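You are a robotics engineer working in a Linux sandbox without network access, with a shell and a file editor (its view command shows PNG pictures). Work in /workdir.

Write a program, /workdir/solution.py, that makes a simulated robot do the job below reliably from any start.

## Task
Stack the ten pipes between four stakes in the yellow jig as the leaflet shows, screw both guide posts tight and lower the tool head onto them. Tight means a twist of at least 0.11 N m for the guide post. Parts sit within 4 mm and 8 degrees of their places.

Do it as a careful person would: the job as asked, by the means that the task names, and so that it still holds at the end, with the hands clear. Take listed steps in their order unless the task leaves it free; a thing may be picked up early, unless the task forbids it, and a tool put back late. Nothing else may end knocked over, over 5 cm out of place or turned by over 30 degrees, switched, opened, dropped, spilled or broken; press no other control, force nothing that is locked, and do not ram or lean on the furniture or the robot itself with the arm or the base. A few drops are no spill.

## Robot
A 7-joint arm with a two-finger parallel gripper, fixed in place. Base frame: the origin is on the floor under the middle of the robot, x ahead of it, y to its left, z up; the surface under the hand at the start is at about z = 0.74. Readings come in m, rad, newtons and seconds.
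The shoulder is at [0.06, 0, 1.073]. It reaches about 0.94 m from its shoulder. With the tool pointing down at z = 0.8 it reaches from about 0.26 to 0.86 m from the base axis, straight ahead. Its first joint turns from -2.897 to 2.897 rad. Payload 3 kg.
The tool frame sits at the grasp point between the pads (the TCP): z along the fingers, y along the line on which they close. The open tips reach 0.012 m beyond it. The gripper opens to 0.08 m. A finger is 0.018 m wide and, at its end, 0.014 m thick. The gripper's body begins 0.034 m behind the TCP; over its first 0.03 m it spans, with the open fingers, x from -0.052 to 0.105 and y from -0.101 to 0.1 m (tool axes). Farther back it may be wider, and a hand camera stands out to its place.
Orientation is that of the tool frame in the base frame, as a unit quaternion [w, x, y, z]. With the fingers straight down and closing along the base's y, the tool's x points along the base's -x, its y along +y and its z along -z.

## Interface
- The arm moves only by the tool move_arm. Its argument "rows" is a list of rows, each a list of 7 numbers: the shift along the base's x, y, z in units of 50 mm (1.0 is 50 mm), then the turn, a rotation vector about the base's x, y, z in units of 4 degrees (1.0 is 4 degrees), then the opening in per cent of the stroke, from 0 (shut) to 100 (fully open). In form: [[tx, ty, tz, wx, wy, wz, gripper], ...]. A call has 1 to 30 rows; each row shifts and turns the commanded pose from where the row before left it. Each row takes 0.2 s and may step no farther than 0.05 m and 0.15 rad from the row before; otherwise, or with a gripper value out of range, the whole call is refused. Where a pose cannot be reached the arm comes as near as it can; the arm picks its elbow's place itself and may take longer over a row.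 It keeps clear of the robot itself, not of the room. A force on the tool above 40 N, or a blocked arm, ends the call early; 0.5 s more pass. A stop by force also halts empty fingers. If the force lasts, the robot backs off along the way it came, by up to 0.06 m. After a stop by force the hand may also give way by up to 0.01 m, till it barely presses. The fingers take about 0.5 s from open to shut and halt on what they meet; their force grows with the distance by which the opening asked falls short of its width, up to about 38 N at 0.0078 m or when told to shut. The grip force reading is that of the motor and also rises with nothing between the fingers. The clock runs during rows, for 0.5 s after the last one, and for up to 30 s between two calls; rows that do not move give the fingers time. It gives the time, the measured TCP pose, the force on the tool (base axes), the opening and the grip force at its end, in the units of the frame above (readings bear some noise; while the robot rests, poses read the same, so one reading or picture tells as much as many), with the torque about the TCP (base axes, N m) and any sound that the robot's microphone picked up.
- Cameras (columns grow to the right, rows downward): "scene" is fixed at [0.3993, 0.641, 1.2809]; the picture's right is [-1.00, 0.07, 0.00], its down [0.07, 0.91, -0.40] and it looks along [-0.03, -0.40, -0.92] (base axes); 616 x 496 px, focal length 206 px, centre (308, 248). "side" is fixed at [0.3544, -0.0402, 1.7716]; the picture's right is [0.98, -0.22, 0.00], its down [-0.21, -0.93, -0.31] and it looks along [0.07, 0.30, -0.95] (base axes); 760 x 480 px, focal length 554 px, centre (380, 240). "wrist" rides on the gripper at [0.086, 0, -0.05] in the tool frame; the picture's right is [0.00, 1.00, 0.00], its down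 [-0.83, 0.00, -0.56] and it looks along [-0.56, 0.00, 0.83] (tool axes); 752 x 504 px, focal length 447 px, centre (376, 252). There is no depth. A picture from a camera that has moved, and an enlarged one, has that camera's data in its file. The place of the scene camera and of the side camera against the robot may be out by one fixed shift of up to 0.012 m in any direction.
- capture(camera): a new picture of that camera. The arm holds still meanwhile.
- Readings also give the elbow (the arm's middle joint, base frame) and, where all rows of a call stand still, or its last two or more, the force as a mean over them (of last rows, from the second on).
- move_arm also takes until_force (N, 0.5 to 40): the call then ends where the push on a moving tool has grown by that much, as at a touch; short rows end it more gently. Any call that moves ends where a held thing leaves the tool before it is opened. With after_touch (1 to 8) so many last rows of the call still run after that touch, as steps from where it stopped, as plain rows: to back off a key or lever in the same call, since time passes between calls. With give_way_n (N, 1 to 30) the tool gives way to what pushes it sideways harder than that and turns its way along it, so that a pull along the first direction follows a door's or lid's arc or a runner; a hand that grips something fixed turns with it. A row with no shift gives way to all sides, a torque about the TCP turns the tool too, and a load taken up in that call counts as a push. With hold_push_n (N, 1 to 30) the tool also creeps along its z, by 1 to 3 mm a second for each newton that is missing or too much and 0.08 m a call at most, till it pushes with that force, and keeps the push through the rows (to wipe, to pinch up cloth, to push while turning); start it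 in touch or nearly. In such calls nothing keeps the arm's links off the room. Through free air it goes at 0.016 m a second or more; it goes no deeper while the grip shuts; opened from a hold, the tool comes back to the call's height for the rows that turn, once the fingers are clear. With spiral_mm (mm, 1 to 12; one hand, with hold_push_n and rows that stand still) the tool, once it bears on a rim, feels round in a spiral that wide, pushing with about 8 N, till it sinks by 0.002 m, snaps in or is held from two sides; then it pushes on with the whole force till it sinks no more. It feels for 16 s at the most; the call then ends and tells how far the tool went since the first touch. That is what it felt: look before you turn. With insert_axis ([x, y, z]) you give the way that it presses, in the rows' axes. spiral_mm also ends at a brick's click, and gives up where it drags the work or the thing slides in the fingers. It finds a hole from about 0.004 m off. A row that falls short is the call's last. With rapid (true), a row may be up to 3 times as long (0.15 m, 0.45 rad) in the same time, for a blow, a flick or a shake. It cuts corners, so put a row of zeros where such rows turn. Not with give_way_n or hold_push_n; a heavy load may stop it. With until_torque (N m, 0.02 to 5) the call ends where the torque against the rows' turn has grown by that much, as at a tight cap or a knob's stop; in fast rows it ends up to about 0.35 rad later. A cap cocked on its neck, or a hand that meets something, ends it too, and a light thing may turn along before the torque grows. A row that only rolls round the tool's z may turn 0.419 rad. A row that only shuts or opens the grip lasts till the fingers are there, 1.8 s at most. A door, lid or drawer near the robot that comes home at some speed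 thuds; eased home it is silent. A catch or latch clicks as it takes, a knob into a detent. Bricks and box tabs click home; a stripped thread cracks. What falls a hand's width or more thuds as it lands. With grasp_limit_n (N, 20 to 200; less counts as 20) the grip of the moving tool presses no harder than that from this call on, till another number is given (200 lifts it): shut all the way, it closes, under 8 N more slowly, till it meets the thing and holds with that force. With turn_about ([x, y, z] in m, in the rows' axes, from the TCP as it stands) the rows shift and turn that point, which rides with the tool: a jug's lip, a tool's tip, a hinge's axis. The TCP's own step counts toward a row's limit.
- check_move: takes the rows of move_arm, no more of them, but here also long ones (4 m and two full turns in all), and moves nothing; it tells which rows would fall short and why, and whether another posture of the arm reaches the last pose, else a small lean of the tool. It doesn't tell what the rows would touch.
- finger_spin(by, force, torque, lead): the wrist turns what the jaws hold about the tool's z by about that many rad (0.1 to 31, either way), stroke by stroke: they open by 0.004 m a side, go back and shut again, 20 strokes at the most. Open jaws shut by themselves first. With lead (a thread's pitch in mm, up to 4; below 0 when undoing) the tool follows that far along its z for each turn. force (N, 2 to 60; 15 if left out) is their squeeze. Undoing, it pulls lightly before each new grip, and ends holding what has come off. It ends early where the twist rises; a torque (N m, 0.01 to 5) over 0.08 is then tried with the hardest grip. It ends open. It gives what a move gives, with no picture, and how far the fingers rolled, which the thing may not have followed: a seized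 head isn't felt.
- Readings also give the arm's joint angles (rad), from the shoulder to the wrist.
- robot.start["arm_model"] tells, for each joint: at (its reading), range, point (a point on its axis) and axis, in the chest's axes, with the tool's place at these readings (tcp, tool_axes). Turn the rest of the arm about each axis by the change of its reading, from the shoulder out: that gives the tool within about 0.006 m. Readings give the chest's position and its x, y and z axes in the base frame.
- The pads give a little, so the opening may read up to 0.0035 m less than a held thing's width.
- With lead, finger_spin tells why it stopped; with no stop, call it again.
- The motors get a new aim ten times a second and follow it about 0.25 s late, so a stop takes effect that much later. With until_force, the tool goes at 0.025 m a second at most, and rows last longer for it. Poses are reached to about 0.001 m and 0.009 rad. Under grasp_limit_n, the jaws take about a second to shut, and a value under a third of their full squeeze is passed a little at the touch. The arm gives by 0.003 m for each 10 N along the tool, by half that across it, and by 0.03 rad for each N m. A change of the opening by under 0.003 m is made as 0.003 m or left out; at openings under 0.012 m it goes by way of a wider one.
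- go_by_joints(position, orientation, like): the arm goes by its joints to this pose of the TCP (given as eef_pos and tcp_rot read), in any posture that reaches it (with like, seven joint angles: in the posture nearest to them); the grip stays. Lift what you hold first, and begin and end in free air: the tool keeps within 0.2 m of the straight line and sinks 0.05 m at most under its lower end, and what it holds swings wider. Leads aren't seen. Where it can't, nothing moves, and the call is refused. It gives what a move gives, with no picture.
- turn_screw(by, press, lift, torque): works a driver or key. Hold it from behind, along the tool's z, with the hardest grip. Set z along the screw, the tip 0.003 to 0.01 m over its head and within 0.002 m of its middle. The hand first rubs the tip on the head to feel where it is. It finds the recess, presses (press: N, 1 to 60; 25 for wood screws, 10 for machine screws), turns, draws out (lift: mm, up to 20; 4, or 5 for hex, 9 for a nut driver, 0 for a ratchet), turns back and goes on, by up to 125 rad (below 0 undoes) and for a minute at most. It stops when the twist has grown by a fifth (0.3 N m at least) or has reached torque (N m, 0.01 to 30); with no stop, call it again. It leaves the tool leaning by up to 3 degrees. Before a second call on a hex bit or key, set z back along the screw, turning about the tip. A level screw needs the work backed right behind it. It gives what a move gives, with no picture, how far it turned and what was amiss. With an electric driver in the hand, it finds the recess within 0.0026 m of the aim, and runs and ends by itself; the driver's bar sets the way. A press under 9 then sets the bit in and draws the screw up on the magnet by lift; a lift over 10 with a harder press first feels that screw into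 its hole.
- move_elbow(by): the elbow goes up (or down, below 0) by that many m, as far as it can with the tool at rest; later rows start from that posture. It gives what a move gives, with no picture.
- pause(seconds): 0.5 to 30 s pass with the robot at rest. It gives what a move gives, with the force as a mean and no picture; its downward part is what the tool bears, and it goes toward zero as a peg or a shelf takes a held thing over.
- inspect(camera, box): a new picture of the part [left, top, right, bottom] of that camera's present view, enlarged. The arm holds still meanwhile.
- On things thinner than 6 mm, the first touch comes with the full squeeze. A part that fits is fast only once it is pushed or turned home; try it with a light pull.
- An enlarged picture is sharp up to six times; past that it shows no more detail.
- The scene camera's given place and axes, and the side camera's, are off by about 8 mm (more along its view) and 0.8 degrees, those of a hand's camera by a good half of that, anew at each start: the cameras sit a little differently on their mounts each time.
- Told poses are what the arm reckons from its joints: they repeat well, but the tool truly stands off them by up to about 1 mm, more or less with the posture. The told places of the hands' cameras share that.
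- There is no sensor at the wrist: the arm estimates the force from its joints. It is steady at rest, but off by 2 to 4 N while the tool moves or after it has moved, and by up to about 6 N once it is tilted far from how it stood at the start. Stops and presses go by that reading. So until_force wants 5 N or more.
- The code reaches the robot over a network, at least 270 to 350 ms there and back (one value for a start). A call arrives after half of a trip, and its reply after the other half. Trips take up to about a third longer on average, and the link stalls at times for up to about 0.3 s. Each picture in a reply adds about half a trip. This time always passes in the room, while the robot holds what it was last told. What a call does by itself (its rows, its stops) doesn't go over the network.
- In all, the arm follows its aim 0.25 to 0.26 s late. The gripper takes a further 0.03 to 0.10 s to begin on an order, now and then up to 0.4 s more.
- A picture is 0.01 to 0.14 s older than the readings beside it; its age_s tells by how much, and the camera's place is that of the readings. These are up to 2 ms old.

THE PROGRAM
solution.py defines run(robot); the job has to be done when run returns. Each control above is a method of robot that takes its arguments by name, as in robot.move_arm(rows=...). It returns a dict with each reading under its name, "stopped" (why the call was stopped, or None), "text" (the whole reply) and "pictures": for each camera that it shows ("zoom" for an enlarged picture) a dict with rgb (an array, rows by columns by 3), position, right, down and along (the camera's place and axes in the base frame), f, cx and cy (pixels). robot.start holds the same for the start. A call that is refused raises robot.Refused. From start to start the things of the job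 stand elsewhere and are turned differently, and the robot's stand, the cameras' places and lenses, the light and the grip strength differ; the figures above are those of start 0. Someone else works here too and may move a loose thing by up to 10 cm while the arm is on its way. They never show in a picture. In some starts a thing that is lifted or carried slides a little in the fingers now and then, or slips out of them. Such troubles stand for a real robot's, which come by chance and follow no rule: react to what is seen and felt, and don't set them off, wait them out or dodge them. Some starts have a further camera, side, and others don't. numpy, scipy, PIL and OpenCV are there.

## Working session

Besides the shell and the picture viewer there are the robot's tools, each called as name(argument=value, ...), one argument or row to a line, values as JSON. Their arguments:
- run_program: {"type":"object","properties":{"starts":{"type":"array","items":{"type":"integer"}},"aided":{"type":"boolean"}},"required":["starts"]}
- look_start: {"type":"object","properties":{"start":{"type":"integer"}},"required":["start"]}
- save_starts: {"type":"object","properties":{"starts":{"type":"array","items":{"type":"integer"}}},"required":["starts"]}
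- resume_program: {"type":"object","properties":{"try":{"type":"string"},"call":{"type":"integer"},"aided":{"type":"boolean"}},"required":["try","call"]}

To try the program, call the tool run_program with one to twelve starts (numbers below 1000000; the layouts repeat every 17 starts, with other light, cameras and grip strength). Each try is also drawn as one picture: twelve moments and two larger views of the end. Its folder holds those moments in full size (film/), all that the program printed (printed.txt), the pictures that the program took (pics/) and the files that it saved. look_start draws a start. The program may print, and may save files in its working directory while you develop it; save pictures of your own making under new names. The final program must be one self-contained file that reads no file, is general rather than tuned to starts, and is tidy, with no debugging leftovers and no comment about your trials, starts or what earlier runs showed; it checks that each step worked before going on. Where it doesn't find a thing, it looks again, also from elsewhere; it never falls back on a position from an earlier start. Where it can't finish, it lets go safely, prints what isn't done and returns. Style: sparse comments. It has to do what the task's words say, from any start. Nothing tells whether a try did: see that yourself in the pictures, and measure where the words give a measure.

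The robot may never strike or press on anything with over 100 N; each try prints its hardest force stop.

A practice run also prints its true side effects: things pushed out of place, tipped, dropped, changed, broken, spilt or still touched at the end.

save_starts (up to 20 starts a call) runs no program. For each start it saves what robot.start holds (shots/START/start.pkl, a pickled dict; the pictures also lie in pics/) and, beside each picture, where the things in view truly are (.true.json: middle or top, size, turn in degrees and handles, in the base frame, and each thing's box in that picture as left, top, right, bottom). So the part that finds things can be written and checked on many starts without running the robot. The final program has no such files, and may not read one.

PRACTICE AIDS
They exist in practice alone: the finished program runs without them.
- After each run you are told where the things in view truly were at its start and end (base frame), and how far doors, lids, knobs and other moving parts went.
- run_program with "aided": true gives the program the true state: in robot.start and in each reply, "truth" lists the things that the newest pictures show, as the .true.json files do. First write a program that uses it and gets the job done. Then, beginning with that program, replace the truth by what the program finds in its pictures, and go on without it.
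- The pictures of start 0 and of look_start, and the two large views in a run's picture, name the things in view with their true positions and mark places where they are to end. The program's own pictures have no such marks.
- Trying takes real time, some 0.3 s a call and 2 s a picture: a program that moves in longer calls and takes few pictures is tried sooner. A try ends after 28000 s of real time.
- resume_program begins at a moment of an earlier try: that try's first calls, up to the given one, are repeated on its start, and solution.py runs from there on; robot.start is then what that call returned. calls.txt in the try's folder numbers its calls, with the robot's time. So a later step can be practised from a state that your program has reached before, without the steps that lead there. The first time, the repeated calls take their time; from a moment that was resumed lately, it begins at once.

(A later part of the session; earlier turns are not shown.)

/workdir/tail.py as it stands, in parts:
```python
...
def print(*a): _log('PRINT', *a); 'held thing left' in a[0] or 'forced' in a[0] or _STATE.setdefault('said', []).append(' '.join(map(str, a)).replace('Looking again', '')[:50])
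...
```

```bash
cd /workdir && cat src/e_plan.py
```

```text
# ---------------------------------------------------------------- planning

HOVER = 0.08
POINTINGS = (directions(20, 40)[:, None] @ SPINS[2:24:3] @ DOWN).reshape(-1, 4, 4)
AT_RIM = np.array([pose(turn=lean * Y) @ pose((0.0095, 0, 0.012), spin * Z) @ DOWN
                   for lean, spin in grid((0, 21, 27, 34, 42), (0, 180)) * DEG]
                  + [pose(turn=-side * 12 * DEG * X) @ pose((0.0145, side * 0.008, 0.012), -side * np.pi / 2 * Z) @ DOWN
                     for side in SIDES])
Hold = namedtuple("Hold", "grasp source start spot goal")


def squared(T):
    """The pose turned about its z so that its x points down, or ahead if it stands."""
    x, y, _ = rotated(T[:3, :3].T, X if abs(T[2, 2]) > 0.9 else -Z)
    return T @ pose(turn=np.arctan2(y, x) * Z)


class Spot:
    """A pose in which a part is taken or let go, depth deep in a socket or on a pin, and the pose it then rests in.

    At a snug spot there is just room for the hand, in the poses given by twins, among the parts already seated."""

    def __init__(self, kind, T, depth=0.0, rest=None, snug=False, touch=True, pull=0 * Z):
        if kind.round and not snug:
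            T = squared(T)
        self.kind, self.pose, self.depth, self.snug, self.touch, self.pull = kind, T, depth, snug, touch, pull
        self.hover = depth + 0.018 + (kind.sag if depth else 0)
        self.rest = T if rest is None else rest
        self.twins = pose(turn=[0 * X, np.pi * X]) if snug else kind.twins
        self.body = Thing(kind.shape, self.rest, kind)
        self.part = None

    def holds(self, part):
        off, k = origin(part.pose) - origin(self.rest), self.kind.long_axis
        if self.snug:
            off = off - axis(self.rest) * np.clip(off @ axis(self.rest), -0.02, 0.02)
        return (part.kind is self.kind and np.linalg.norm(off[:2]) < 0.006 and abs(off[2]) < 0.009
                and abs(axis(part.pose, k) @ axis(self.rest, k)) > 0.99
                and (part.kind is not HEAD or part.pose[2, 2] > 0.99))

    def around(self, tool):
        """The tool poses on the way in and out."""
        raised = shifted(tool, self.pull + np.outer((0, 0.3, 0.6, 1), self.hover * Z))
        return np.r_[[tool], backed(tool, steps(0.015, HOVER, 0.02)), raised]

    def blockers(self, grasp, tool, parts):
        hand = placed(self.around(tool), hand_points(grasp.opening)[0])
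        return [part for part in parts if gaps(hand, [part], cap=0.004)[1:].min(initial=1) < 0.0035]

    def overhang(self):
        """How far the part lies from its rest along its axis, as a vector."""
        return (origin(self.part.pose) - origin(self.rest)) @ axis(self.rest) * axis(self.rest)

    def error(self):
        return np.linalg.norm(self.overhang())

    def hand_above(self, offset):
        """The easier of the two upright tool poses along a lying pipe, moved from its middle in the tool's axes."""
        tools = self.rest @ self.twins @ DOWN @ pose(turn=-np.pi / 2 * Y) @ pose(offset)
        return tools[strain(tools).argmin()]


def gaps(points, things, room=0.0, cap=0.03):
    """The least distance from the points to the table, and to each thing near them."""
    low, high = points.reshape(-1, 3).min(0) - cap, points.reshape(-1, 3).max(0) + cap
    near = [thing for thing in things if thing.reaches_into(low, high)]
    return np.array([(d - room).min() for d in (points[..., 2] - TABLE, *(t.distance(points, cap) for t in near))])


class Stop:
    """All ways for the hand to be at a spot, by grasp and twin, with costs that are worked out when needed."""

    def __init__(self, spot, things, arriving=True, movable=()):
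        self.spot, self.things, self.movable, self.grasps = spot, things, movable, spot.kind.grasps
        self.tools = (spot.pose @ spot.twins)[None] @ np.array([grasp.pose for grasp in self.grasps])[:, None]
        self.costs = strain(self.tools)
        self.costs[placed(self.tools, HAND_CORNERS)[..., 2].min(-1) < TABLE] = np.inf
        if arriving and (spot.depth or spot.snug):
            self.costs[[not grasp.exact for grasp in self.grasps]] = np.inf
        # A part that is laid on the bare table may roll a little, so the hand wants more room there.
        self.margin, self.unease = (0.012, 8) if arriving and not (spot.depth or spot.snug) else (0.008, 3)
        self.checked = ~np.isfinite(self.costs)

    def crowding(self, grasp, tool):
        points, room = hand_points(grasp.opening)
        if gaps(placed(tool, points), self.things, room, 0.005).min() < 0.0005:
            return np.inf
        around = self.spot.around(tool)
        hand = gaps(placed(around, points), self.things, room, 0.012)
        arm = gaps(forearm_points(tool), self.things, ARM_RADIUS, 0.1)
        if min(hand.min(), arm.min()) < 0.0005 or np.isinf(strain(around)).any():
            return np.inf
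        return (ramp(hand[0], 0.003, 0) + self.unease * np.sum(ramp(hand[1:], self.margin, 0) ** 2)
                + 5 * np.sum(ramp(arm, 0.04, 0) ** 2) + 5 * len(self.spot.blockers(grasp, tool, self.movable)))

    def settle(self, g):
        """Finds the best twin for a grasp; returns whether that was known already."""
        known = True
        while not self.checked[g, t := self.costs[g].argmin()]:
            self.costs[g, t] += self.crowding(self.grasps[g], self.tools[g, t])
            self.checked[g, t], known = True, False
        return known

    def best(self, g):
        t = self.costs[g].argmin()
        return self.spot.pose @ self.spot.twins[t], self.tools[g, t]

    def avoid(self, tool, cost=np.inf):
        """Makes the poses that are like this one dearer."""
        alike = (angle(axis(self.tools), axis(tool)) < 5 * DEG) & (angle(axis(self.tools, 0), axis(tool, 0)) < 20 * DEG)
        self.costs[alike & (np.linalg.norm(origin(self.tools) - origin(tool), axis=-1) < 0.03)] += cost
        self.checked |= np.isinf(self.costs)


def cheapest(stops, goals):
    """The first hop, as stop and grasp, on the cheapest way from stop 0 to one of the last so many stops."""
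    grasp_costs = np.array([grasp.cost for grasp in stops[0].grasps]) + 4
    places = np.array([origin(stop.spot.pose) for stop in stops])
    distances = np.linalg.norm(places[:, None] - places, axis=-1)
    ends = np.array([stop.costs.min(1) for stop in stops])
    for _ in range(1500):
        hops = ends[:, None] + (ends + grasp_costs)
        totals, before = dijkstra(hops.min(2) + distances, indices=0, return_predecessors=True)
        last = len(stops) - goals + totals[-goals:].argmin()
        if totals[last] > 45:
            break
        known = True
        while last:
            pair = before[last], last
            g, last = hops[pair].argmin(), pair[0]
            for k in pair:
                known &= stops[k].settle(g)
                ends[k, g] = stops[k].costs[g].min()
        if known:
            return stops[pair[1]], g
    return None


class Bench:
    """What is known to be on the bench. Its frame is the jig's, on the table."""

    def __init__(self, jig):
        self.jig, self.frame = jig, jig.pose @ pose(-PLATE * Z)
        self.backdrop = Thing(BACKDROP, self.frame @ pose(0.17 * Y) @ LEAN)
        self.fixtures = [jig, Thing(BEVEL, self.frame), Thing(CLUTTER, self.frame), self.backdrop]
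        self.parts, self.laid_out, self.homes, self.seats = [], [], [], list(self.plan())

    def plan(self):
        """The seats in the leaflet's order."""
        on_jig = self.jig.pose
        for y, x in grid((0.045, -0.045), (0.083, -0.083)):
            yield Spot(STAKE, on_jig @ pose((x, y, 0.039)), depth=0.0205)
        lying = pose(turn=-np.pi / 2 * X) @ pose(turn=np.pi / 2 * Z)
        for row, count in enumerate((4, 3, 2, 1)):
            for k in range(count):
                rest = np.array([((count - 1) / 2 - k) * PITCH, 0, 0.04 + 0.0276 * row])
                # The fingers don't fit between two pipes: one is set down a little aside and rolls home,
                # and the last of a row is let go just over its place from a hand that leans outward.
                last = k > 0 and k == count - 1 and row == 0
                aside = (0, 0, 0.0085) if last else (-0.012, 0, 0.0053 if row else 0.0073) if k else (0, 0, 0)
                yield Spot(PIPE, on_jig @ pose(rest + aside, -27 * DEG * Y * last) @ lying,
                           rest=on_jig @ pose(rest) @ lying, snug=True, touch=not last)
        for x in (-0.124, 0.124):
            yield Spot(POST, on_jig @ pose((x, 0, 0.145)), depth=0.0055, rest=on_jig @ pose((x, 0, 0.1425)))
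        yield Spot(HEAD, on_jig @ pose((0, 0, 0.2115), np.pi / 2 * Z), depth=0.029)

    def point(self, x, y, height=0.0):
        return placed(self.frame, np.array([x, y, height]))

    def beyond(self, points):
        """How far the points reach out of the part of the bench that is good to work on."""
        return np.maximum(abs(placed(np.linalg.inv(self.frame), points)[:, :2]) - (0.52, 0.19), 0).max()

    def things(self, *but):
        return [thing for thing in self.fixtures + self.parts if thing not in but]

    def seated(self):
        return [seat.part for seat in self.seats if seat.part]

    def loose(self):
        return [part for part in self.parts if part not in self.seated()]

    def missing(self, kind):
        return max(kind.count - sum(part.kind is kind for part in self.parts), 0)

    def note_leaflet(self, T):
        """Once the leaflet is found, the hand needn't keep out of all the room behind the jig."""
        if T is not None:
            self.backdrop.shape, self.backdrop.pose = LEAFLET_ROOM, T

    def note_holders(self):
        """Adds the racks and sockets under the parts as they were laid out."""
        self.laid_out = list(self.parts)
        places = placed(np.linalg.inv(self.frame), np.array([origin(part.pose) for part in self.parts]))
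        for part, (x, y, z) in zip(self.parts, places):
            under = self.frame @ pose((places[abs(places[:, 0] - x) < 0.015, 0].mean(), y, 0))
            if part.kind is PIPE and z > 0.025:
                self.fixtures.append(Thing(CRADLE, under))
            elif part.kind in (STAKE, POST) and abs(part.pose[2, 2]) > 0.98:
                self.fixtures.append(Thing(SOCKET, under))
                self.homes.append(Spot(part.kind, part.pose, depth=0.018 if part.kind is STAKE else 0.0105))

    def match(self):
        """Settles which parts are in their seats."""
        for seat in self.seats:
            seat.part = next((part for part in self.parts if seat.holds(part)), None)

    def in_the_way(self, part):
        return gaps(placed(part.pose, part.kind.skin), [seat.body for seat in self.seats])[1:].min(initial=1) < 0.008

    @staticmethod
    def covering(part, others, moved=0 * Z):
        above = placed(shifted(part.pose, moved + np.outer((0.01, 0.02, 0.035), Z)), part.kind.skin)
        return [other for other in others if other is not part and gaps(above, [other]).min() < -0.002]

    def source(self, part):
        """The part's spot, with the pull that gets it out from under the stack; None if it is trapped."""
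        if not self.covering(part, self.seated()):
            depth = max([spot.depth for spot in self.homes + self.seats if spot.holds(part)], default=0.0)
            return Spot(part.kind, part.pose, depth)
        for length in sorted(steps(-0.14, 0.14, 0.01), key=abs)[3:]:
            pull = length * axis(part.pose, part.kind.long_axis)
            pull[2] = max(pull[2], 0) + 0.002
            swept = placed(shifted(part.pose, np.outer(steps(0.1, 1, 0.1), pull)), part.kind.skin)
            if (gaps(swept, self.things(part)).min() > -0.003
                    and not self.covering(part, self.seated(), pull * (1 - 0.01 / abs(length)))):
                return Spot(part.kind, part.pose, pull=pull)
        return None

    def rests(self, part, poses):
        """Free spots for the part: its kind's empty sockets, and the table between the fixtures."""
        kind, others = part.kind, [other for other in self.parts if other is not part]
        spots = [home for home in self.homes if home.kind is kind and not home.holds(part)
                 and gaps(placed(home.pose, kind.skin), others).min() > 0.004]
        keep_off, free = self.things(part) + [seat.body for seat in self.seats], []
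        for x, y, yaw in grid(steps(-0.5, 0.48, 0.035), steps(-0.155, 0.125, 0.04), steps(0, 270, 90) * DEG):
            for lying in poses:
                T = self.frame @ pose((x, y, 0), yaw * Z) @ lying
                skin = placed(T, kind.skin[::2])
                if not self.beyond(skin):
                    free.append((gaps(skin, keep_off, cap=0.06)[1:].min(initial=0.06), T))
        for room, T in sorted(free, key=lambda f: -f[0]):
            if room > 0.015 and not any(np.linalg.norm(origin(T) - origin(spot.pose)) < 0.08 and
                                        np.linalg.norm(turn_between(T, spot.pose)) < 0.1 for spot in spots):
                spots.append(Spot(kind, T))
        return spots

    def pushes(self, part):
        """Level pushes on a lying rod, as point, inward normal and shift; first those toward the most open ground."""
        kind, T, others, found = part.kind, squared(part.pose), self.things(part), []
        ends = {1: kind.shape.low[2], -1: kind.shape.high[2]}
        # At worst it may be pushed against a rack, which turns it.
        no_go = [thing for thing in others if thing.shape not in (SOCKET, CRADLE)]
        for side, length in grid(SIDES, (0.025, 0.05, 0.08)):
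            on_end = grid([0], (0, 0.005, -0.005, 0.01, -0.01), [ends[side]])
            on_side = grid([0], [-side * kind.girth / 2], (0, 0.7 * ends[1], 0.7 * ends[-1]))
            for points, inward in ((on_end, side * Z), (on_side, side * Y)):
                inward = unit(rotated(T, inward) * (1, 1, 0))
                shift = length * inward
                swept = placed(shifted(T, np.outer(steps(0.2, 1, 0.2), shift) + 0.002 * Z), kind.skin)
                # Pushed sideways over an edge, a rod would roll away.
                borne = gaps(origin(T) + shift - (kind.girth / 2 + 0.004) * Z, others).min() < 0
                safe = self.beyond(swept[-1]) <= self.beyond(swept[0])
                if (borne or points is on_end) and safe and gaps(swept, no_go).min() > -0.0015:
                    above = placed(shifted(T, shift + np.outer((0.02, 0.06), Z)), kind.core)
                    room = np.min([other.distance(above, 0.06) for other in others], 0).mean()
                    room -= gaps(swept, others).min() < -0.0015
                    found += [(room, point, inward, shift) for point in placed(T, points)]
        return [push[1:] for push in sorted(found, key=lambda push: -push[0])]

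    def strokes(self, part):
        """For each push that the shut fingertips have room for, the tool's first and last pose."""
        (hand, room), others = hand_points(0), self.things(part)
        tip = hand[hand[:, 2] > -0.013]
        for (point, inward, shift), under in product(self.pushes(part), (0.0035, -0.0025)):
            tools = pose(turn=np.arctan2(inward[1], inward[0]) * Z) @ POINTINGS @ pose(-0.012 * Z)
            tips = placed(tools, tip)
            lowest = tips[..., 2].min(1)
            ahead = np.where(tips[..., 2] - lowest[:, None] < under + part.kind.girth / 2, tips @ inward, -1).max(1)
            tools = shifted(tools, point - np.outer(ahead + 0.004, inward) - np.outer(lowest + under, Z))
            meets = part.distance(placed(tools, tip) + 0.01 * inward).min(1) < -0.0022
            costs = np.where(meets, strain(tools) + strain(shifted(tools, shift)), np.inf)
            for tool in tools[np.argsort(costs)[:np.isfinite(costs).sum()]]:
                passed = shifted(tool, np.outer(steps(0, 1, 0.25), shift))
                checks = (tool, [part, *others]), (passed, others), (backed(passed[::4, None], (0.03, 0.06)), others)
                if (all(gaps(placed(poses, hand), things, room, 0.005).min() > 0.0012 for poses, things in checks)
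                        and gaps(forearm_points(tool), others, ARM_RADIUS, 0.1).min() > 0.01):
                    yield tool, passed[-1]
                    break

    def end_pushes(self, seat):
        """The tool's first and last poses for pushing a pipe home, easiest first; the hand leans off the stack."""
        out, (hand, room) = seat.overhang(), hand_points(0)
        rim = pose(origin(seat.rest) + PIPE.shape.high[2] * unit(out) + 0.007 * Z, np.arctan2(out[1], out[0]) * Z)
        others = [self.jig, self.backdrop, *(other.body for other in self.seats if other.part and other is not seat)]
        homes = rim @ AT_RIM
        costs = strain(homes)
        for home in homes[np.argsort(costs)[:np.isfinite(costs).sum()]]:
            start = shifted(home, out + 0.0065 * unit(out))
            passed = placed(np.r_[[home], backed(start, steps(0, 0.06, 0.02))], hand)
            if (gaps(passed, others, room).min() > -0.0015
                    and gaps(forearm_points(start), others, ARM_RADIUS, 0.1).min() > 0.003):
                yield start, home

    def stop(self, part, spot, arriving=True, movable=()):
        beside = [self.jig, *(other for other in self.seated() if other.kind in (PIPE, STAKE))] if spot.snug else []
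        return Stop(spot, self.things(part, *beside, *movable), arriving, movable)
```

```bash
cd /workdir && cat src/b_kit.py && cat src/d_arm.py
```

```text
# ---------------------------------------------------------------- the hand

DOWN = pose(turn=np.pi * Y)
SIDES = (1, -1)
HAND_BODY = Shape([
    box((0, 0, -0.045), (0.042, 0.202, 0.022)),
    box((0, 0, -0.076), (0.064, 0.202, 0.048)),
    box((-0.04, 0, -0.075), (0.024, 0.036, 0.05)),
    box((0.068, 0, -0.068), (0.074, 0.05, 0.054)),
    rod(-0.2, -0.1, 0.1)], 0.1).surface(0.01)
HAND_CORNERS = np.r_[grid((0.021, -0.021), (0.101, -0.101), [-0.034]), grid((0.009, -0.009), (0.022, -0.022), [0.012])]


@lru_cache(None)
def hand_points(opening):
    """Points on the hand in the tool frame, and the extra room that each of them wants."""
    fingers = Shape([box((0, side * (opening / 2 + thick / 2), z), (wide, thick, 0.024)) for side in SIDES
                     for wide, thick, z in ((0.018, 0.014, 0), (0.021, 0.026, -0.024))], 0.1).surface(0.006)
    return np.r_[fingers, HAND_BODY], np.repeat([0, 0.003], [len(fingers), len(HAND_BODY)])


def backed(T, by):
    return T @ pose(-np.multiply.outer(by, Z))


# ---------------------------------------------------------------- the kit

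Grasp = namedtuple("Grasp", "pose width opening cost exact")


def grasps(width, alongs, pitches, cost=0.0, exact=True, gaps=(0.006,), depths=(0, 0.004, 0.007, 0.01)):
    """Tool poses in a part's frame, closing along its y. Only exact ones show the part well enough to seat it."""
    made = []
    for along, pitch, depth, gap in grid(alongs, np.array(pitches) * DEG, depths, gaps):
        corner = 0.012 * abs(np.sin(pitch)) + 0.009 * abs(np.cos(pitch))
        if depth == 0 or (width < 0.04 and abs(pitch) > 40 * DEG and depth < corner - 0.0043):
            T = pose((-depth * np.sign(pitch), 0, along)) @ DOWN @ pose(turn=-pitch * Y)
            made.append(Grasp(T, width, width + 2 * gap, cost + 80 * depth + 400 * (gaps[0] - gap), exact))
    return made


def directions(step, lowest):
    """Poses whose z axes cover the sky down to that far from the zenith."""
    return pose(turn=[tilt * (np.cos(a) * X + np.sin(a) * Y) for tilt in steps(0, lowest * DEG, step * DEG)
                      for a in steps(0, 2 * np.pi, step * DEG / (np.sin(tilt) + 1e-3))[1:]])


class Kind:
    """A sort of part: how it looks, how it can lie and how it can be held.

    scores are the agreements that find such a part, and that confirm one; sag is how far it can slide in the grip."""

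    def __init__(self, name, count, solids, tint, girth, scores, holds, guesses, twins, lying, slide=0.004, sag=0.0):
        self.name, self.count, self.shape, self.tint, self.girth = name, count, Shape(solids), tint, girth
        self.sure, self.likely = scores
        self.guesses, self.twins, self.lying, self.slide = guesses, twins, lying, slide
        self.sag, self.round = sag, len(twins) > 2
        self.long_axis = 2 if self.round else 1
        self.wobble = np.array([5, 5, 0 if self.round else 5])
        self.reach = min(girth / 4, 0.006)
        self.skin = self.shape.surface(0.008)
        self.core = np.outer(np.linspace(self.shape.low[2], self.shape.high[2], 12)[1:-1], Z)
        self.grasps = [g for g in holds if self.shape.distance(
            placed(backed(g.pose, steps(0, 0.03, 0.01)), hand_points(g.opening)[0])).min() > 0.0015]


SPINS = pose(turn=np.outer(np.r_[steps(-165, 180, 15), 7, -7, 22, -22, 26, -26], DEG * Z))
EITHER_END = np.r_[SPINS, pose(turn=np.pi * X) @ SPINS]
END_TO_END = pose(turn=np.pi / 2 * Y) @ pose(turn=np.pi / 2 * Z)
TOP_DOWN, TIGHT = (0, 6, 12, 18, 25, 32), (0.006, 0.003)


def flat(height):
    return [pose(height * Z, np.pi / 2 * Y)]


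STAKE = Kind(
    "stake", 4, [rod(-0.0357, 0.0357, 0.0118, BLUE), rod(-0.0375, 0.0375, 0.008, BLUE, drawn=False)],
    BLUE, 0.012, (0.29, 0.2),
    grasps(0.012, [0.0125], TOP_DOWN) + grasps(0.012, [0.0235], TOP_DOWN, 0.8)
    + grasps(0.012, (0.028, 0.02, 0.012, 0.004), (42, 48, 55), 0.5, gaps=TIGHT)
    + grasps(0.012, (0, 0.012, 0.022), (90, 70, -70, -90), 0.5, False, TIGHT)
    + grasps(0.012, [0.03], (90, 70, -70, -90), 2.5, False, TIGHT)
    + [Grasp(pose((-depth, aside, 0)) @ END_TO_END, 0.075, 0.08, 1 + 400 * depth + 200 * abs(aside), False)
       for depth, aside in grid((0.007, 0.0088, 0.0105), (0, 0.004, -0.004, 0.007, -0.007))],
    directions(12, 90), EITHER_END, flat(0.006), slide=0.02, sag=0.027)
PIPE = Kind(
    "pipe", 10, [rod(-0.0697, 0.0697, 0.0335, STEEL, bore=0.026)], STEEL, 0.034, (0.315, 0.21),
    [Grasp(pose((-0.0045, 0, along)) @ DOWN @ pose(turn=-np.pi / 2 * Y), 0.0337, 0.0337 + 2 * gap,
           60 * abs(along + 0.004) + 400 * (0.006 - gap), True)
     for along, gap in grid((-0.004, 0.004, -0.012, 0.016, -0.024), TIGHT)]
    + grasps(0.0337, (0.04, 0.058), (0, 25, 48, 70, 90, -90), 2, False),
    directions(12, 90), EITHER_END, flat(0.017), slide=0.035)
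POST = Kind(
    "guide post", 2, [rod(-0.1285, -0.1175, 0.01), rod(-0.1175, 0.0393, 0.0158), rod(-0.014, 0.014, 0.0236, BLACK),
                      rod(0.0393, 0.067, 0.01), rod(0.067, 0.0705, 0.005, drawn=False)],
    BLACK, 0.024, (0.3, 0.19),
    grasps(0.016, [0.0395], TOP_DOWN)
    + grasps(0.016, (-0.036, -0.045), (55, 60, 66, 73), 0.3, gaps=TIGHT, depths=(0, 0.005, 0.0075))
    + grasps(0.024, [0], (55, 60, 66, 73), 1.5, gaps=TIGHT, depths=(0, 0.004, 0.007))
    + grasps(0.016, [0.036], (42, 50), 3, gaps=TIGHT)
    + grasps(0.024, [0], (90, -70, -90), 0.8, False, TIGHT)
    + grasps(0.016, (-0.03, -0.045, -0.06), (90, 72, -72, -90), 0.5, False, TIGHT),
    directions(5, 115), SPINS, flat(0.012), slide=0.008, sag=0.027)
HEAD_RESTS = [pose(height * Z, turn * DEG * Y) for height, turn in ((0.065, 0), (0.024, 90), (0.022, 180))]
HEAD_ANGLES = grid(steps(9, 180, 9), steps(-45, 45, 15), steps(30, 360, 30))
HEAD = Kind(
    "tool head", 1, [box((0, 0, 0), (0.0443, 0.0587, 0.0424), RED), box((0, 0, -0.026), (0.0178, 0.226, 0.0074)),
                     box((0, 0, -0.0328), (0.05, 0.056, 0.004)), box((0, 0, -0.05), (0.041, 0.04, 0.03), BLACK),
                     *(rod(-0.0294, -0.0164, 0.024, at=(0, side * 0.124), bore=0.0113) for side in SIDES)],
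    RED, 0.055, (0.37, 0.35), grasps(0.06, [0.006], steps(-140, 140, 10), gaps=(0.01,)),
    pose(turn=Rotation.from_euler("ZXY", HEAD_ANGLES * DEG).as_rotvec()),
    pose(turn=[0 * Z, np.pi * Z]), HEAD_RESTS)
KINDS = PIPE, STAKE, HEAD, POST

# The jig's frame: x along its plate, y away from the robot, z = 0 on top of the plate.
PLATE, PITCH = 0.01, 0.0387
BENCH_TOP = (-0.62, 0.585), (-0.245, 0.32)
JIG = Shape([box((0, 0, -PLATE / 2), (0.2995, 0.1497, PLATE), YELLOW),
             *(rod(0, 0.0217, 0.03, at=(side * 0.124, 0), bore=0.01) for side in SIDES),
             *(rod(0, 0.0217, 0.024, YELLOW, at=at, bore=0.012) for at in grid((0.083, -0.083), (0.045, -0.045))),
             *(box((0, side * 0.045, 0.013), (0.14, 0.02, 0.026), drawn=False) for side in SIDES),
             *(box((x, y, 0.0158), (0.012, 0.02, 0.0316), drawn=False)
               for x, y in grid((0, PITCH, -PITCH), (0.045, -0.045)))], 0.008)
BEVEL = Shape([box((0, 0, 0.006), (0.2975, 0.1477, 0.012))], 1)
LEAFLET = Shape([box((0, 0, 0.1485), (0.42, 0.001, 0.297), WHITE)], 0.02)
LEAFLET_ROOM, BACKDROP = (Shape([box((0, 0.059, 0.15), (wide, 0.12, 0.34))], 1) for wide in (0.45, 0.8))
LEAN = pose(turn=-30 * DEG * X)
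# The parts of the bench where other people's things stand.
CLUTTER = Shape([box((0, 0.56, 0.1), (1.6, 0.4, 0.2)), box((-0.55, 0.46, 0.1), (0.5, 0.4, 0.2)),
                 box((-0.8, 0, 0.1), (0.38, 0.8, 0.2))], 1)
SOCKET = Shape([box((0, 0, 0.003), (0.04, 0.065, 0.006), drawn=False), rod(0, 0.0245, 0.024)])
CRADLE = Shape([box((side * 0.045, 0, high / 2), (wide, long, high)) for side in SIDES
                for wide, long, high in ((0.026, 0.064, 0.0065), (0.021, 0.034, 0.025))], 0.1)
# ---------------------------------------------------------------- the arm

UPPER_ARM, FOREARM, LONGEST_SPAN, ARM_RADIUS = 0.3266, 0.3928, 0.712, 0.06
MIDDLE_YAW = 45 * DEG


def wrist_of(T):
    """For tool poses: the way from shoulder to wrist, the level direction of reach, and the forearm's slope."""
    flange = origin(T) - 0.207 * axis(T) - SHOULDER
    out = unit(flange * (1, 1, 0))
    wrist = flange + 0.088 * unit(np.cross(np.cross(Z, out), axis(T)))
    span = np.linalg.norm(wrist, axis=-1)
    dip = np.arccos(np.clip((FOREARM ** 2 + span ** 2 - UPPER_ARM ** 2) / (2 * FOREARM * span), -1, 1))
    return wrist, out, np.arcsin(wrist[..., 2] / span) - dip


def forearm_points(T):
    """The middles of balls that make up the wrist and the forearm."""
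    wrist, out, slope = wrist_of(T)
    along = out * np.cos(slope) + Z * np.sin(slope)
    return SHOULDER + wrist + grid((0, -0.07, -0.14), (-0.025, 0.025, 0.075)) @ np.array([along, np.cross(Z, out)])


def polar(T):
    """Tool poses as radius, bearing, height, tilt aside and outward, and yaw from the middle of its range."""
    x, y, z = np.moveaxis(origin(T) - SHOULDER * X, -1, 0)
    bearing = np.arctan2(y, x)
    ahead = pose(turn=-np.multiply.outer(bearing, Z)) @ T
    tilt = swing(-Z, axis(ahead))
    back = -axis(pose(turn=-tilt) @ ahead, 0)
    yaw = (np.arctan2(back[..., 1], back[..., 0]) - MIDDLE_YAW + np.pi) % (2 * np.pi) - np.pi
    return np.stack([np.hypot(x, y), bearing, z, tilt[..., 0], tilt[..., 1], yaw], -1)


def cartesian(q):
    radius, bearing, z, aside, outward, yaw = q.T
    ahead = pose(np.c_[radius, 0 * z, z], np.c_[aside, outward, 0 * z]) @ pose(turn=np.outer(yaw + MIDDLE_YAW, Z))
    return pose(SHOULDER * X, np.outer(bearing, Z)) @ ahead @ DOWN


def strain(T):
    """How awkward tool poses are for the arm; infinite where they are out of its reach."""
    (wrist, out, slope), q = wrist_of(T), polar(T)
    span, tilt, yaw = np.linalg.norm(wrist, axis=-1), np.hypot(q[..., 3], q[..., 4]), abs(q[..., 5])
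    bend = slope + 78 * DEG - np.arctan2(dot(axis(T), out), -T[..., 2, 2])
    cost = 1.5 * tilt ** 2 + 0.05 * yaw ** 2 + 0.6 * ramp(span, 0.68, LONGEST_SPAN) ** 2 + 5 * ramp(-bend, 0.15, 0.9)
    return np.where((span > LONGEST_SPAN) | (span < 0.27) | (yaw > 150 * DEG) | (tilt > 95 * DEG), np.inf, cost)


def eased(count):
    return (1 - np.cos(np.linspace(0, np.pi, int(np.ceil(count * np.pi / 2)) + 1)[1:, None])) / 2


def way(start, goal, height):
    """Three runs of poses: up to a height, across, and down to the goal; drawn in where the arm is too short."""
    corners, legs = polar(np.array([start, start, goal, goal])), []
    corners[1:3, 2] = height
    # Between two steep tilts the hand comes upright, lest the wrist turn over.
    if np.hypot(corners[:, 3], corners[:, 4]).min() > 20 * DEG:
        corners = np.insert(corners, 2, corners[1:3].mean(0) * (1, 1, 1, 0, 0, 1), axis=0)
    for a, b in zip(corners, corners[1:]):
        d = b - a
        length = np.linalg.norm(d[:3] * (1, max(a[0], b[0]), 1))
        turn = np.linalg.norm([d[3], d[4], d[1] + d[5]]) + abs(d[1]) * max(np.hypot(*a[3:5]), np.hypot(*b[3:5]))
        poses = cartesian(a + d * eased(max(length / 0.04, turn / 0.12, 0.1)))
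        wrist, out, _ = wrist_of(poses)
        excess = np.maximum(np.linalg.norm(wrist, axis=1, keepdims=True) - LONGEST_SPAN, 0)
        legs.append(shifted(poses, -1.1 * excess * out))
    return legs[0], np.concatenate(legs[1:-1]), legs[-1]


class Arm:
    def __init__(self, robot):
        self.robot, self.reading, self.opening = robot, robot.start, 0.08
        self.aim, self.camera = self.pose, Camera()

    @property
    def pose(self):
        return pose(self.reading["eef_pos"], Rotation.from_quat(np.roll(self.reading["tcp_rot"], -1)).as_rotvec())

    def look(self):
        return View(self.robot.capture(camera="wrist")["pictures"]["wrist"], self.camera, rows=380)

    def rows(self, poses):
        return [[*np.r_[(origin(b) - origin(a)) / 0.05, turn_between(a, b) / (4 * DEG)].tolist(),
                 min(self.opening / 0.0008, 100)] for a, b in zip([self.aim, *poses], poses)]

    def reaches(self, poses):
        """Whether the robot says that it can pass through these poses."""
        try:
            return "fall short" not in self.robot.check_move(rows=self.rows(poses))["text"]
        except self.robot.Refused:
            return False

    def order(self, control, **arguments):
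        """Runs a control after which the arm stays wherever it ends; returns why it was stopped."""
        try:
            self.reading = getattr(self.robot, control)(**arguments)
        except self.robot.Refused as refusal:
            raise Upset(f"{control} was refused ({refusal})") from refusal
        self.aim = self.pose
        return self.reading["stopped"]

    def run(self, poses, **guard):
        """One call through a few poses; returns whether it came to the last."""
        stopped = self.order("move_arm", rows=self.rows(poses), **guard)
        if stopped and (not guard or "left the tool" in stopped):
            raise Upset(stopped)
        shift, turn = origin(poses[-1]) - origin(self.aim), turn_between(self.aim, poses[-1])
        if stopped or np.linalg.norm(shift) > 0.004 or np.linalg.norm(turn) > 0.025:
            return False
        self.aim = shifted(turned(self.aim, 0.8 * turn), 0.8 * shift)
        return True

    def line(self, goal, step):
        shift, turn = origin(goal) - origin(self.aim), turn_between(self.aim, goal)
        parts = eased(np.clip(max(np.linalg.norm(shift) / step, np.linalg.norm(turn) / 0.12), 0.1, 19))
        return [shifted(turned(self.aim, part * turn), part * shift) for part in parts]

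    def follow(self, poses):
        for some in np.array_split(poses, 1 + len(poses) // 30):
            if not self.run(some):
                near = np.linalg.norm(origin(some[-1]) - origin(self.aim)) < 0.1
                if not (near and self.run(self.line(some[-1], 0.03))):
                    self.unwind(0.15)
                    raise Upset("the arm fell short")

    def move(self, goal, step=0.03):
        self.follow(self.line(goal, step))

    def feel(self, goal, step=0.01):
        """Goes straight and slowly till the goal or a touch; returns how far short it ended."""
        self.run(self.line(goal, step), until_force=7.5)
        return np.linalg.norm(origin(goal) - origin(self.pose))

    def grip(self, opening):
        self.opening, aim = opening, self.aim
        if not self.order("move_arm", rows=self.rows([aim])):
            self.aim = aim
        return self.reading["width"]

    def wiggle_down(self, radius):
        self.order("move_arm", rows=self.rows([self.aim] * 5), hold_push_n=9, spiral_mm=radius, insert_axis=[0, 0, -1])

    def twist(self, by, torque):
        """Screws in what is between the fingers; returns whether the torque was reached, and the angle rolled."""
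        stopped = self.order("finger_spin", by=by, force=30, torque=torque, lead=1.5)
        rolled = re.search(r"fingers rolled: (\S+)", self.reading["text"])
        return "rose to the torque" in (stopped or ""), float(rolled[1]) if rolled else 0.0

    def unwind(self, rise=0.0):
        """Takes the arm, in free air, back to its plain posture if it has left that."""
        joints = self.reading["joint angles"]
        if abs(joints[2]) > 0.7 or abs(joints[4]) > 1.3:
            _, bearing, _, _, _, yaw = polar(self.pose)
            plain = [bearing, 0, 0, 2.1, 0, 1.1, -yaw - MIDDLE_YAW]
            try:
                self.order("go_by_joints", position=(origin(self.pose) + rise * Z).tolist(),
                           orientation=list(self.reading["tcp_rot"]), like=[float(a) for a in plain])
            except Upset:
                self.order("move_elbow", by=0.3)
```

```bash
cd /workdir && cat src/c_vision.py
```

```text
# ---------------------------------------------------------------- vision

PAINT, RAIL = np.array([1, 0.81]), np.array([0.89, 0.85, 0.765])


def ramp(value, low, high):
    return np.clip((value - low) / (high - low), 0, 1)


def tints(rgb):
    """How well each pixel matches each tint; rgb is balanced on the jig."""
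    r, g, b = np.moveaxis(rgb + 0.03, -1, 0)
    light, warm, rosy, sandy = (r + g + b) / 3, np.log(r / b), np.log(r / g), np.log(g / b)
    purple = rosy - sandy
    return np.stack([
        np.ones_like(r),
        ramp(sandy, 0.55, 0.8) * ramp(rosy, 0.5, 0.36),
        ramp(-warm, 0.38, 0.66) * ramp(b - r, 0.11, 0.22),
        ramp(warm, -0.1, 0) * ramp(warm, 0.45, 0.3) * ramp(light, 0.7, 0.55) * (0.5 + 0.5 * ramp(purple, -0.04, 0.04)),
        ramp(light, 0.36, 0.22) * ramp(warm, 0.62, 0.45) * ramp(warm, -0.12, 0) * ramp(purple, 0.16, 0.08),
        ramp(rosy - np.maximum(sandy, 0), 0.2, 0.45),
        ramp(b, 0.55, 0.75)], -1)


class Camera:
    """What is learnt about a camera: the error of its mount and its gain for each colour."""

    def __init__(self):
        self.mount, self.light = np.zeros(6), np.full(3, 190, np.float32)


class View:
    def __init__(self, picture, camera, rows=None):
        self.camera, self.rgb, self.f = camera, picture["rgb"], picture["f"]
        self.centre = np.array([picture["cx"], picture["cy"]]) - 0.5
        self.size = np.array([self.rgb.shape[1], rows or self.rgb.shape[0]])
        axes = np.stack([picture["right"], picture["down"], picture["along"]], 1)
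        self.told = pose(picture["position"], Rotation.from_matrix(axes).as_rotvec())
        smooth = cv2.GaussianBlur(self.rgb.astype(np.float32), (0, 0), 0.7) / camera.light
        self.colour, self.tints = np.sqrt(smooth + 0.02), (255 * tints(smooth)).astype(np.uint8)

    @property
    def pose(self):
        return self.told @ pose(self.camera.mount[:3], self.camera.mount[3:])

    def pixels(self, points):
        local = placed(np.linalg.inv(self.pose), points)
        return local[..., :2] * self.f / np.maximum(local[..., 2:], 1e-3) + self.centre

    def shows(self, pixels, margin=2):
        return ((pixels > margin) & (pixels < self.size - 1 - margin)).all(-1)

    def on_level(self, pixels, z):
        T = self.pose
        rays = rotated(T, np.c_[(pixels - self.centre) / self.f, np.ones(len(pixels))])
        return origin(T) + rays * (z - T[2, 3]) / np.minimum(rays[:, 2:], -1e-3)

    def colours(self, pixels):
        return cv2.remap(self.colour, pixels.astype(np.float32), None, cv2.INTER_LINEAR, None, cv2.BORDER_REPLICATE)

    def matches(self, pixels, tint):
        nearest = np.clip(np.rint(pixels), 0, self.size - 1).astype(int)
        return self.tints[nearest[..., 1], nearest[..., 0], tint] / 255


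def in_sight(view, thing, others):
    """Which of the thing's edge points the picture can show."""
    eye = origin(view.pose)
    points, _, weight, _, _ = thing.shape.outline(thing.pose, eye)
    keep = (weight > 0) & view.shows(view.pixels(points))
    way = 0.003 + 0.17 * np.linspace(0, 1, 36)[:, None] ** 1.5
    lines = points[keep, None] + unit(eye - points[keep])[:, None] * way
    keep[keep] = np.min([t.distance(lines, 0.0).min(1) for t in (thing, *others)], 0) > -4e-4
    return keep


def agreement(views, shape, poses, reach, picks=None):
    """For each pose, up to 1: how well the pictures show the shape's colours, and its edges within reach."""
    total, count = 0, 8
    for view, pick in zip(views, picks or [slice(None, None, min(len(shape.edges) // 40, 7) | 1)] * len(views)):
        if not view.shows(view.pixels(origin(poses)), -150).any():
            continue
        points, normal, weight, rim, tint = shape.outline(poses, origin(view.pose), pick)
        if not len(tint):
            continue
        pixels = view.pixels(points)
        across = view.pixels(points + normal * max(reach, 1e-4)) - pixels
        across += unit(across) * np.maximum(2.5 - np.linalg.norm(across, axis=-1, keepdims=True), 0)
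        along = across[..., ::-1] * (1, -1)
        over, beside = (np.tanh(np.linalg.norm(view.colours(pixels + way) - view.colours(pixels - way), axis=-1) / 0.12)
                        for way in (across, along))
        inner, outer = view.matches(pixels - across, tint), view.matches(pixels + across, tint)
        match = np.where(rim, inner * (1 - 0.3 * outer * (tint != PLAIN)), np.maximum(inner, outer))
        weight = weight * view.shows(pixels - across)
        total = total + (weight * match * (over - 0.8 * beside + 0.15 * (tint != PLAIN))).sum(1)
        count = count + weight.sum(1)
    return total / count + np.zeros(len(poses))


def settle(views, thing, sigma, frame, widest=0.005):
    """Moves the thing, by a random search, to the pose nearby that agrees best with the pictures."""
    rng, start = np.random.default_rng(0), np.linalg.inv(frame) @ thing.pose
    mean, spread = np.zeros(6), np.diag(np.square(sigma))
    for reach in np.geomspace(widest, 0.0015, 8):
        tries = np.r_[[mean], rng.multivariate_normal(mean, spread, 160)]
        scores = agreement(views, thing.shape, frame @ pose(tries[:, :3], tries[:, 3:]) @ start, reach)
        best = tries[np.argsort(-scores)[:16]]
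        mean, spread = best.mean(0), 0.3 * spread + 0.7 * np.cov(best.T)
    thing.pose = frame @ pose(mean[:3], mean[3:]) @ start


def edge_offsets(view, shape, T, reach, keep):
    """How far outward of each edge point the picture has its edge, in pixels (or 0.5 mm, if that is more)."""
    points, normal, weight, rim, tint = shape.outline(T, origin(view.pose), keep)
    scale = np.minimum(view.f / np.linalg.norm(points - origin(view.pose), axis=1), 2000)
    s = steps(-reach - 1.5, reach + 1.5, 0.5)
    pixels = view.pixels(points[:, None] + normal[:, None] * (s / scale[:, None])[..., None])
    colour, match = view.colours(pixels), view.matches(pixels, tint[:, None])
    slope = np.linalg.norm(colour[:, 2:] - colour[:, :-2], axis=-1)
    before, at, after = slope[:, 1:-3], slope[:, 2:-2], slope[:, 3:-1]
    tinted = np.where((rim & (tint != PLAIN))[:, None], match[:, :-6] * (1 - 0.7 * match[:, 6:]), 1)
    merit = (at >= before) * (at > after) * np.sqrt(at) * (0.15 + tinted) * np.exp(-0.5 * (s[3:-3] / reach) ** 2)
    k = np.arange(len(points)), merit.argmax(1)
    offset = s[3:-3][k[1]] + 0.25 * (before[k] - after[k]) / np.minimum(before[k] - 2 * at[k] + after[k], -1e-6)
    found = (merit[k] > 0) & (at[k] > 0.02)
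    weight = weight * view.shows(pixels[:, len(s) // 2]) * min(1, 30 / len(points))
    return points, normal * scale[:, None], rim, np.where(found, offset, 99.0), weight


def align(views, thing, sigma, frame, others=(), reaches=(6, 4, 3, 2), calibrate=False):
    """Fits the thing's edges to the pictures, with calibrate the camera's mount too, and returns the agreement.

    sigma says how far it may shift along and turn about the frame's axes. Its outline may look a bit thin or fat."""
    start, camera = np.linalg.inv(frame) @ thing.pose, views[0].camera
    prior = 1 / np.maximum(np.r_[sigma, np.repeat([0.006, 0.012], 3) * calibrate, 1], 1e-7) ** 2
    x, keeps = np.zeros(13), [in_sight(view, thing, others) for view in views]
    if not np.any(keeps):
        return 0.0
    for reach in reaches:
        rows = []
        for view, keep in zip(views, keeps):
            if keep.any():
                points, normal, rim, offset, weight = edge_offsets(view, thing.shape, thing.pose, reach, keep)
                own, cameras = (np.c_[normal @ F[:3, :3], np.cross(points - origin(F), normal) @ F[:3, :3]]
                                for F in (frame, view.pose))
                rows.append(np.c_[own, -cameras, rim, offset - rim * x[12], weight])
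        rows = np.concatenate(rows)
        J, offset, weight, step = rows[:, :13], rows[:, 13], rows[:, 14], np.zeros(13)
        for spread in np.geomspace(reach, max(0.7, reach / 5), 6):
            w = weight / (1 + ((offset - J @ step) / spread) ** 2) ** 2
            step = np.linalg.solve(J.T * w @ J + np.diag(prior), J.T @ (w * offset) - prior * x)
        x += step
        thing.pose = frame @ pose(x[:3], x[3:6]) @ start
        camera.mount = camera.mount + step[6:12] * calibrate
    return agreement(views, thing.shape, thing.pose[None], 0.002, keeps)[0]


def spread(shift, turn):
    return np.r_[shift * np.ones(3), turn * np.ones(3) * DEG]


def floor_under(part, others):
    """The height of the table, or of the jig's plate, under the part's middle."""
    under = np.array([[*origin(part.pose)[:2], TABLE + 0.001]])
    return TABLE + BEVEL.high[2] * any(other.shape is BEVEL and other.distance(under) < 0 for other in others)


def grounded(part, others):
    """Puts a stake that has been fitted a little into the floor flat on it."""
    floor = floor_under(part, others)
    if part.kind is STAKE and part.pose[2, 3] < floor + 0.0068:
        level = turned(part.pose, swing(axis(part.pose), axis(part.pose) * (1, 1, 0)))
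        part.pose = shifted(level, (floor + 0.006 - part.pose[2, 3]) * Z)
    return part


def socket_of(part):
    return Thing(SOCKET, pose((*placed(part.pose, part.shape.low * Z)[:2], TABLE)))


def askew(T):
    """Parts mostly stand or lie level: this much agreement is taken off for a slant."""
    return 0.2 * abs(T[..., 2, 2]) * np.hypot(T[..., 0, 2], T[..., 1, 2])


def fit_at(views, kind, seed, others):
    """The best fit of a part of this kind about the seed point, and its agreement."""
    headings = pose((*seed[:2], TABLE), np.outer(steps(5, 360, 5), DEG * Z))
    guesses = np.concatenate([shifted(kind.guesses, seed), *(headings @ lying for lying in kind.lying)])
    scores = agreement(views, kind.shape, guesses, kind.reach) - askew(guesses)
    scores[placed(guesses, kind.core)[..., 2].min(1) < TABLE - 0.03] = -1
    fits = []
    while len(fits) < 3 and all(score < kind.sure + 0.1 for score, _ in fits):
        guess = guesses[scores.argmax()]
        in_line = abs(axis(guesses, kind.long_axis) @ axis(guess, kind.long_axis)) > 0.95
        scores[in_line & (axis(guesses) @ axis(guess) > 0.8)] = -1
        part, lean, hiding = Thing(kind.shape, guess, kind), 3, others
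        settle(views, part, spread(np.array([kind.reach, kind.reach, kind.slide]), kind.wobble), guess, kind.reach)
        if kind is STAKE and abs(part.pose[2, 2]) > 0.94:
            # Its foot is hidden in a socket.
            part.pose = pose((*origin(part.pose)[:2], TABLE + 0.045))
            lean, hiding = 0.3, [*others, socket_of(part)]
        elif kind is POST and part.pose[2, 2] > 0.98:
            part.pose = pose(origin(part.pose))
        score = align(views, part, spread(0.004, lean), part.pose, hiding, (8, 5, 3, 2)) - askew(part.pose)
        core = placed(grounded(part, others).pose, kind.core)
        clash = any(np.mean(other.distance(core) < 0) >= (0.2 if other.kind else 0.5) for other in others)
        sunk = core[:, 2].min() < TABLE or part.pose[2, 3] < floor_under(part, others) + kind.girth / 4
        fits.append((0 if clash or sunk else score, part))
    return max(fits, key=lambda fit: fit[0])


def clues(views, kind, points, known):
    """How much each point looks, in all pictures, like the middle of a part of this kind that isn't known yet."""
    total, count = np.zeros(len(points)), np.full(len(points), 0.5)
    for view in views:
        mask = view.tints[..., kind.tint].astype(np.float32) / 255
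        for thing in known:
            if thing.kind and thing.kind.round and view.shows(view.pixels(origin(thing.pose)), -150):
                covered = view.pixels(placed(thing.pose, thing.kind.skin))
                cv2.fillConvexPoly(mask, cv2.convexHull(covered.astype(int)), 0)
        size = int(0.6 * kind.girth * view.f * -view.pose[2, 2] / (view.pose[2, 3] - TABLE - 0.04)) | 1
        middles = cv2.blur(mask, (size, size))
        middles = cv2.blur(middles, (size, size)) - 0.6 * cv2.blur(middles, (5 * size, 5 * size))
        pixels = view.pixels(points)
        shown = view.shows(pixels)
        column, row = np.rint(pixels[shown]).astype(int).T
        total[shown] += np.sqrt(np.maximum(middles[row, column], 0))
        count += shown
    return total / count * (count > 2)


def search(views, kind, wanted, frame, others):
    """Finds up to so many parts of a kind on the bench."""
    cell = max(0.004, kind.girth / 6)
    points = placed(frame, grid(*(steps(*span, cell) for span in BENCH_TOP), steps(kind.girth / 2, 0.2, cell)))
    found, votes = [], None
    for _ in range(2 * wanted + 8):
        known = [*others, *(part for _, part in found)]
        if votes is None:
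            votes = clues(views, kind, points, known)
        points, votes = points[votes > 0.25], votes[votes > 0.25]
        if not len(points) or sum(score > kind.sure + 0.05 for score, _ in found) >= wanted:
            break
        near = np.linalg.norm(points - points[votes.argmax()], axis=1) < 0.7 * kind.girth
        seed = np.average(points[near], 0, votes[near] ** 4)
        score, part = fit_at(views, kind, seed, known)
        votes[near] = 0
        x, y, _ = placed(np.linalg.inv(frame), origin(part.pose))
        if score > kind.sure and all(low < at < high for at, (low, high) in zip((x, y), BENCH_TOP)):
            found.append((score, part))
            points, votes = points[votes > 0], None
    return [part for _, part in sorted(found, key=lambda fit: -fit[0])[:wanted]]


def find_mouth(view, pipe, far, aside, up):
    """Shifts a pipe to where its near end shows best as a bright ring round a dark bore; returns how well, up to 1."""
    along = axis(pipe.pose)
    offsets = grid(steps(-far, far, 0.0004), steps(-aside, aside, 0.001), steps(-up, up, 0.001))
    shifts = offsets @ np.array([along, unit(np.cross(Z, along)), Z])
    poses, around = shifted(pipe.pose, shifts), axis(SPINS[:24], 0)
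    end = np.sign(along @ (origin(view.pose) - origin(pipe.pose))) * PIPE.shape.high[2] * Z
    pixels = [view.pixels(placed(poses, end + radius * around)) for radius in (0.0148, 0.0115, 0.007)]
    ring, lip, bore = (np.log(view.colours(p).sum(-1)) for p in pixels)
    scores = (np.tanh((ring - np.maximum(lip, bore)) / 0.2) * view.shows(pixels[0])).mean(1) - 15 * abs(offsets[:, 2])
    pipe.pose = shifted(pipe.pose, np.average(shifts, 0, np.exp((scores - scores.max()) / 0.03)))
    return scores.max()


def find_in_hand(view, part, tool, width):
    """Fits a held part, which may have slid along the pads, to the picture."""
    def pinched(poses):
        pads = placed(tool, grid((-0.008, 0, 0.008), (width / 2, -width / 2), steps(-0.008, 0.011, 0.004)))
        return abs(part.shape.distance(placed(np.linalg.inv(poses), pads)).min(-1) + 0.0004) < 0.002

    seen = Thing(part.shape, part.pose)
    if part.kind is PIPE and find_mouth(view, seen, 0.02, 0.001, 0.005) > 0.6:
        part.pose = seen.pose
        return
    slide, fall = grid(steps(-0.01, 0.01, 0.0005), steps(0, 0.04, 0.001)).T
    poses = shifted(part.pose, np.outer(slide, axis(tool, 0)) - np.outer(fall, Z))
    ends = abs(part.shape.outline(part.pose, origin(view.pose))[1] @ axis(tool, 1)) < 0.8
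    scores = agreement([view], part.shape, poses, 0.001, [in_sight(view, part, ()) & ends])
    # One picture can hardly tell a fall from a slide away from the camera; the likelier of the two is taken.
    unlikely = np.where(fall > 0, 0.09 + fall + 30 * abs(slide), 12 * abs(slide))
    part.pose = poses[np.argmax(scores - unlikely + pinched(poses))]
    align([view], part, spread(np.array([0.0007, 0.0007, 0.001]), np.array([0.2, 1.5, 0.2])), tool)


def find_jig(views):
    """The jig's rough pose, from the yellow that the pictures show at the level of its plate, or None."""
    cell = 0.005
    xs, ys = steps(-0.3, 1.0, cell), steps(-0.9, 0.9, cell)
    points = grid(xs, ys, [TABLE + PLATE])
    yellow = np.zeros(len(points), np.float32)
    for view in views:
        pixels = view.pixels(points)
        yellow = np.maximum(yellow, view.matches(pixels, YELLOW) * view.shows(pixels), dtype=np.float32)
    window, fits = grid(*[steps(-0.2, 0.2, cell)] * 2, [0]), []
    for yaw in steps(0, 177, 3) * DEG:
        beyond = (abs(rotated(pose(turn=-yaw * Z), window)) - JIG.high)[:, :2].max(1)
        template = np.where(beyond < 0, 1, -0.5 * (beyond < 0.03)) / np.sum(beyond < 0)
        match = cv2.filter2D(yellow.reshape(len(xs), -1), -1, template.reshape(81, 81), borderType=cv2.BORDER_CONSTANT)
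        fits.append((match.max(), pose(points[match.argmax()], yaw * Z)))
    score, T = max(fits, key=lambda fit: fit[0])
    if score > 0.25:
        return T if axis(T, 1) @ origin(T) > 0 else T @ pose(turn=np.pi * Z)
    return None


def balance(view, jig):
    """The camera's gains: for red and green from the jig's paint, for blue from the pale rails on it."""
    red, green = np.median(view.rgb[view.tints[..., YELLOW] > 128], 0)[:2] / PAINT
    pixels = view.pixels(placed(jig, grid(steps(-0.06, 0.06, 0.003), steps(-0.06, 0.06, 0.003), [0.026])))
    column, row = pixels[view.shows(pixels)].astype(int).T
    middle = view.rgb[row, column] / RAIL
    rail = np.median(middle[middle[:, 2] >= np.percentile(middle[:, 2], 75)], 0)
    return np.array([red, green, green * rail[2] / rail[1]], np.float32)


def find_leaflet(views, frame):
    """The pose of the leaflet that leans behind the jig, or None."""
    feet = grid(steps(-0.2, 0.2, 0.01), steps(0.15, 0.33, 0.01), [0])
    feet = (frame @ pose(feet[:, None], np.outer(steps(-15, 15, 3), DEG * Z))).reshape(-1, 4, 4)
    foot = feet[agreement(views, LEAFLET, feet @ LEAN, 0.01).argmax()]
    leaflet = Thing(LEAFLET, foot @ LEAN)
    score = align(views, leaflet, np.array([0.005, 0.005, 0, 0, 0, 0.03]), foot, reaches=(10, 6, 4))
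    return leaflet.pose if score > 0.52 else None
```

```bash
cd /workdir && cat > solution.py <<'E'
def run(robot):
    print(robot.start["eef_pos"], robot.start["width"], robot.start["contact_force"], robot.start["ft_torque"])
    for c in ("wrist", "scene"):
        r = robot.capture(camera=c)
    for t in r["truth"]:
        if "pipe" in t["name"] and t["centre"][0] > 0.45: print(t["centre"], t["yaw"], t["tilt"])
E
sed -n 200,212p runs/045_start17002/calls.txt
```

```text
200 476.2 s check_move
201 479.7 s move_arm
202 480.0 s capture
203 481.3 s move_arm
204 485.1 s move_arm
205 486.8 s move_arm
206 488.1 s move_arm
207 492.3 s move_arm
208 495.8 s move_arm
209 497.1 s move_arm
210 500.1 s move_arm
211 504.1 s move_arm
212 508.2 s move_arm
```

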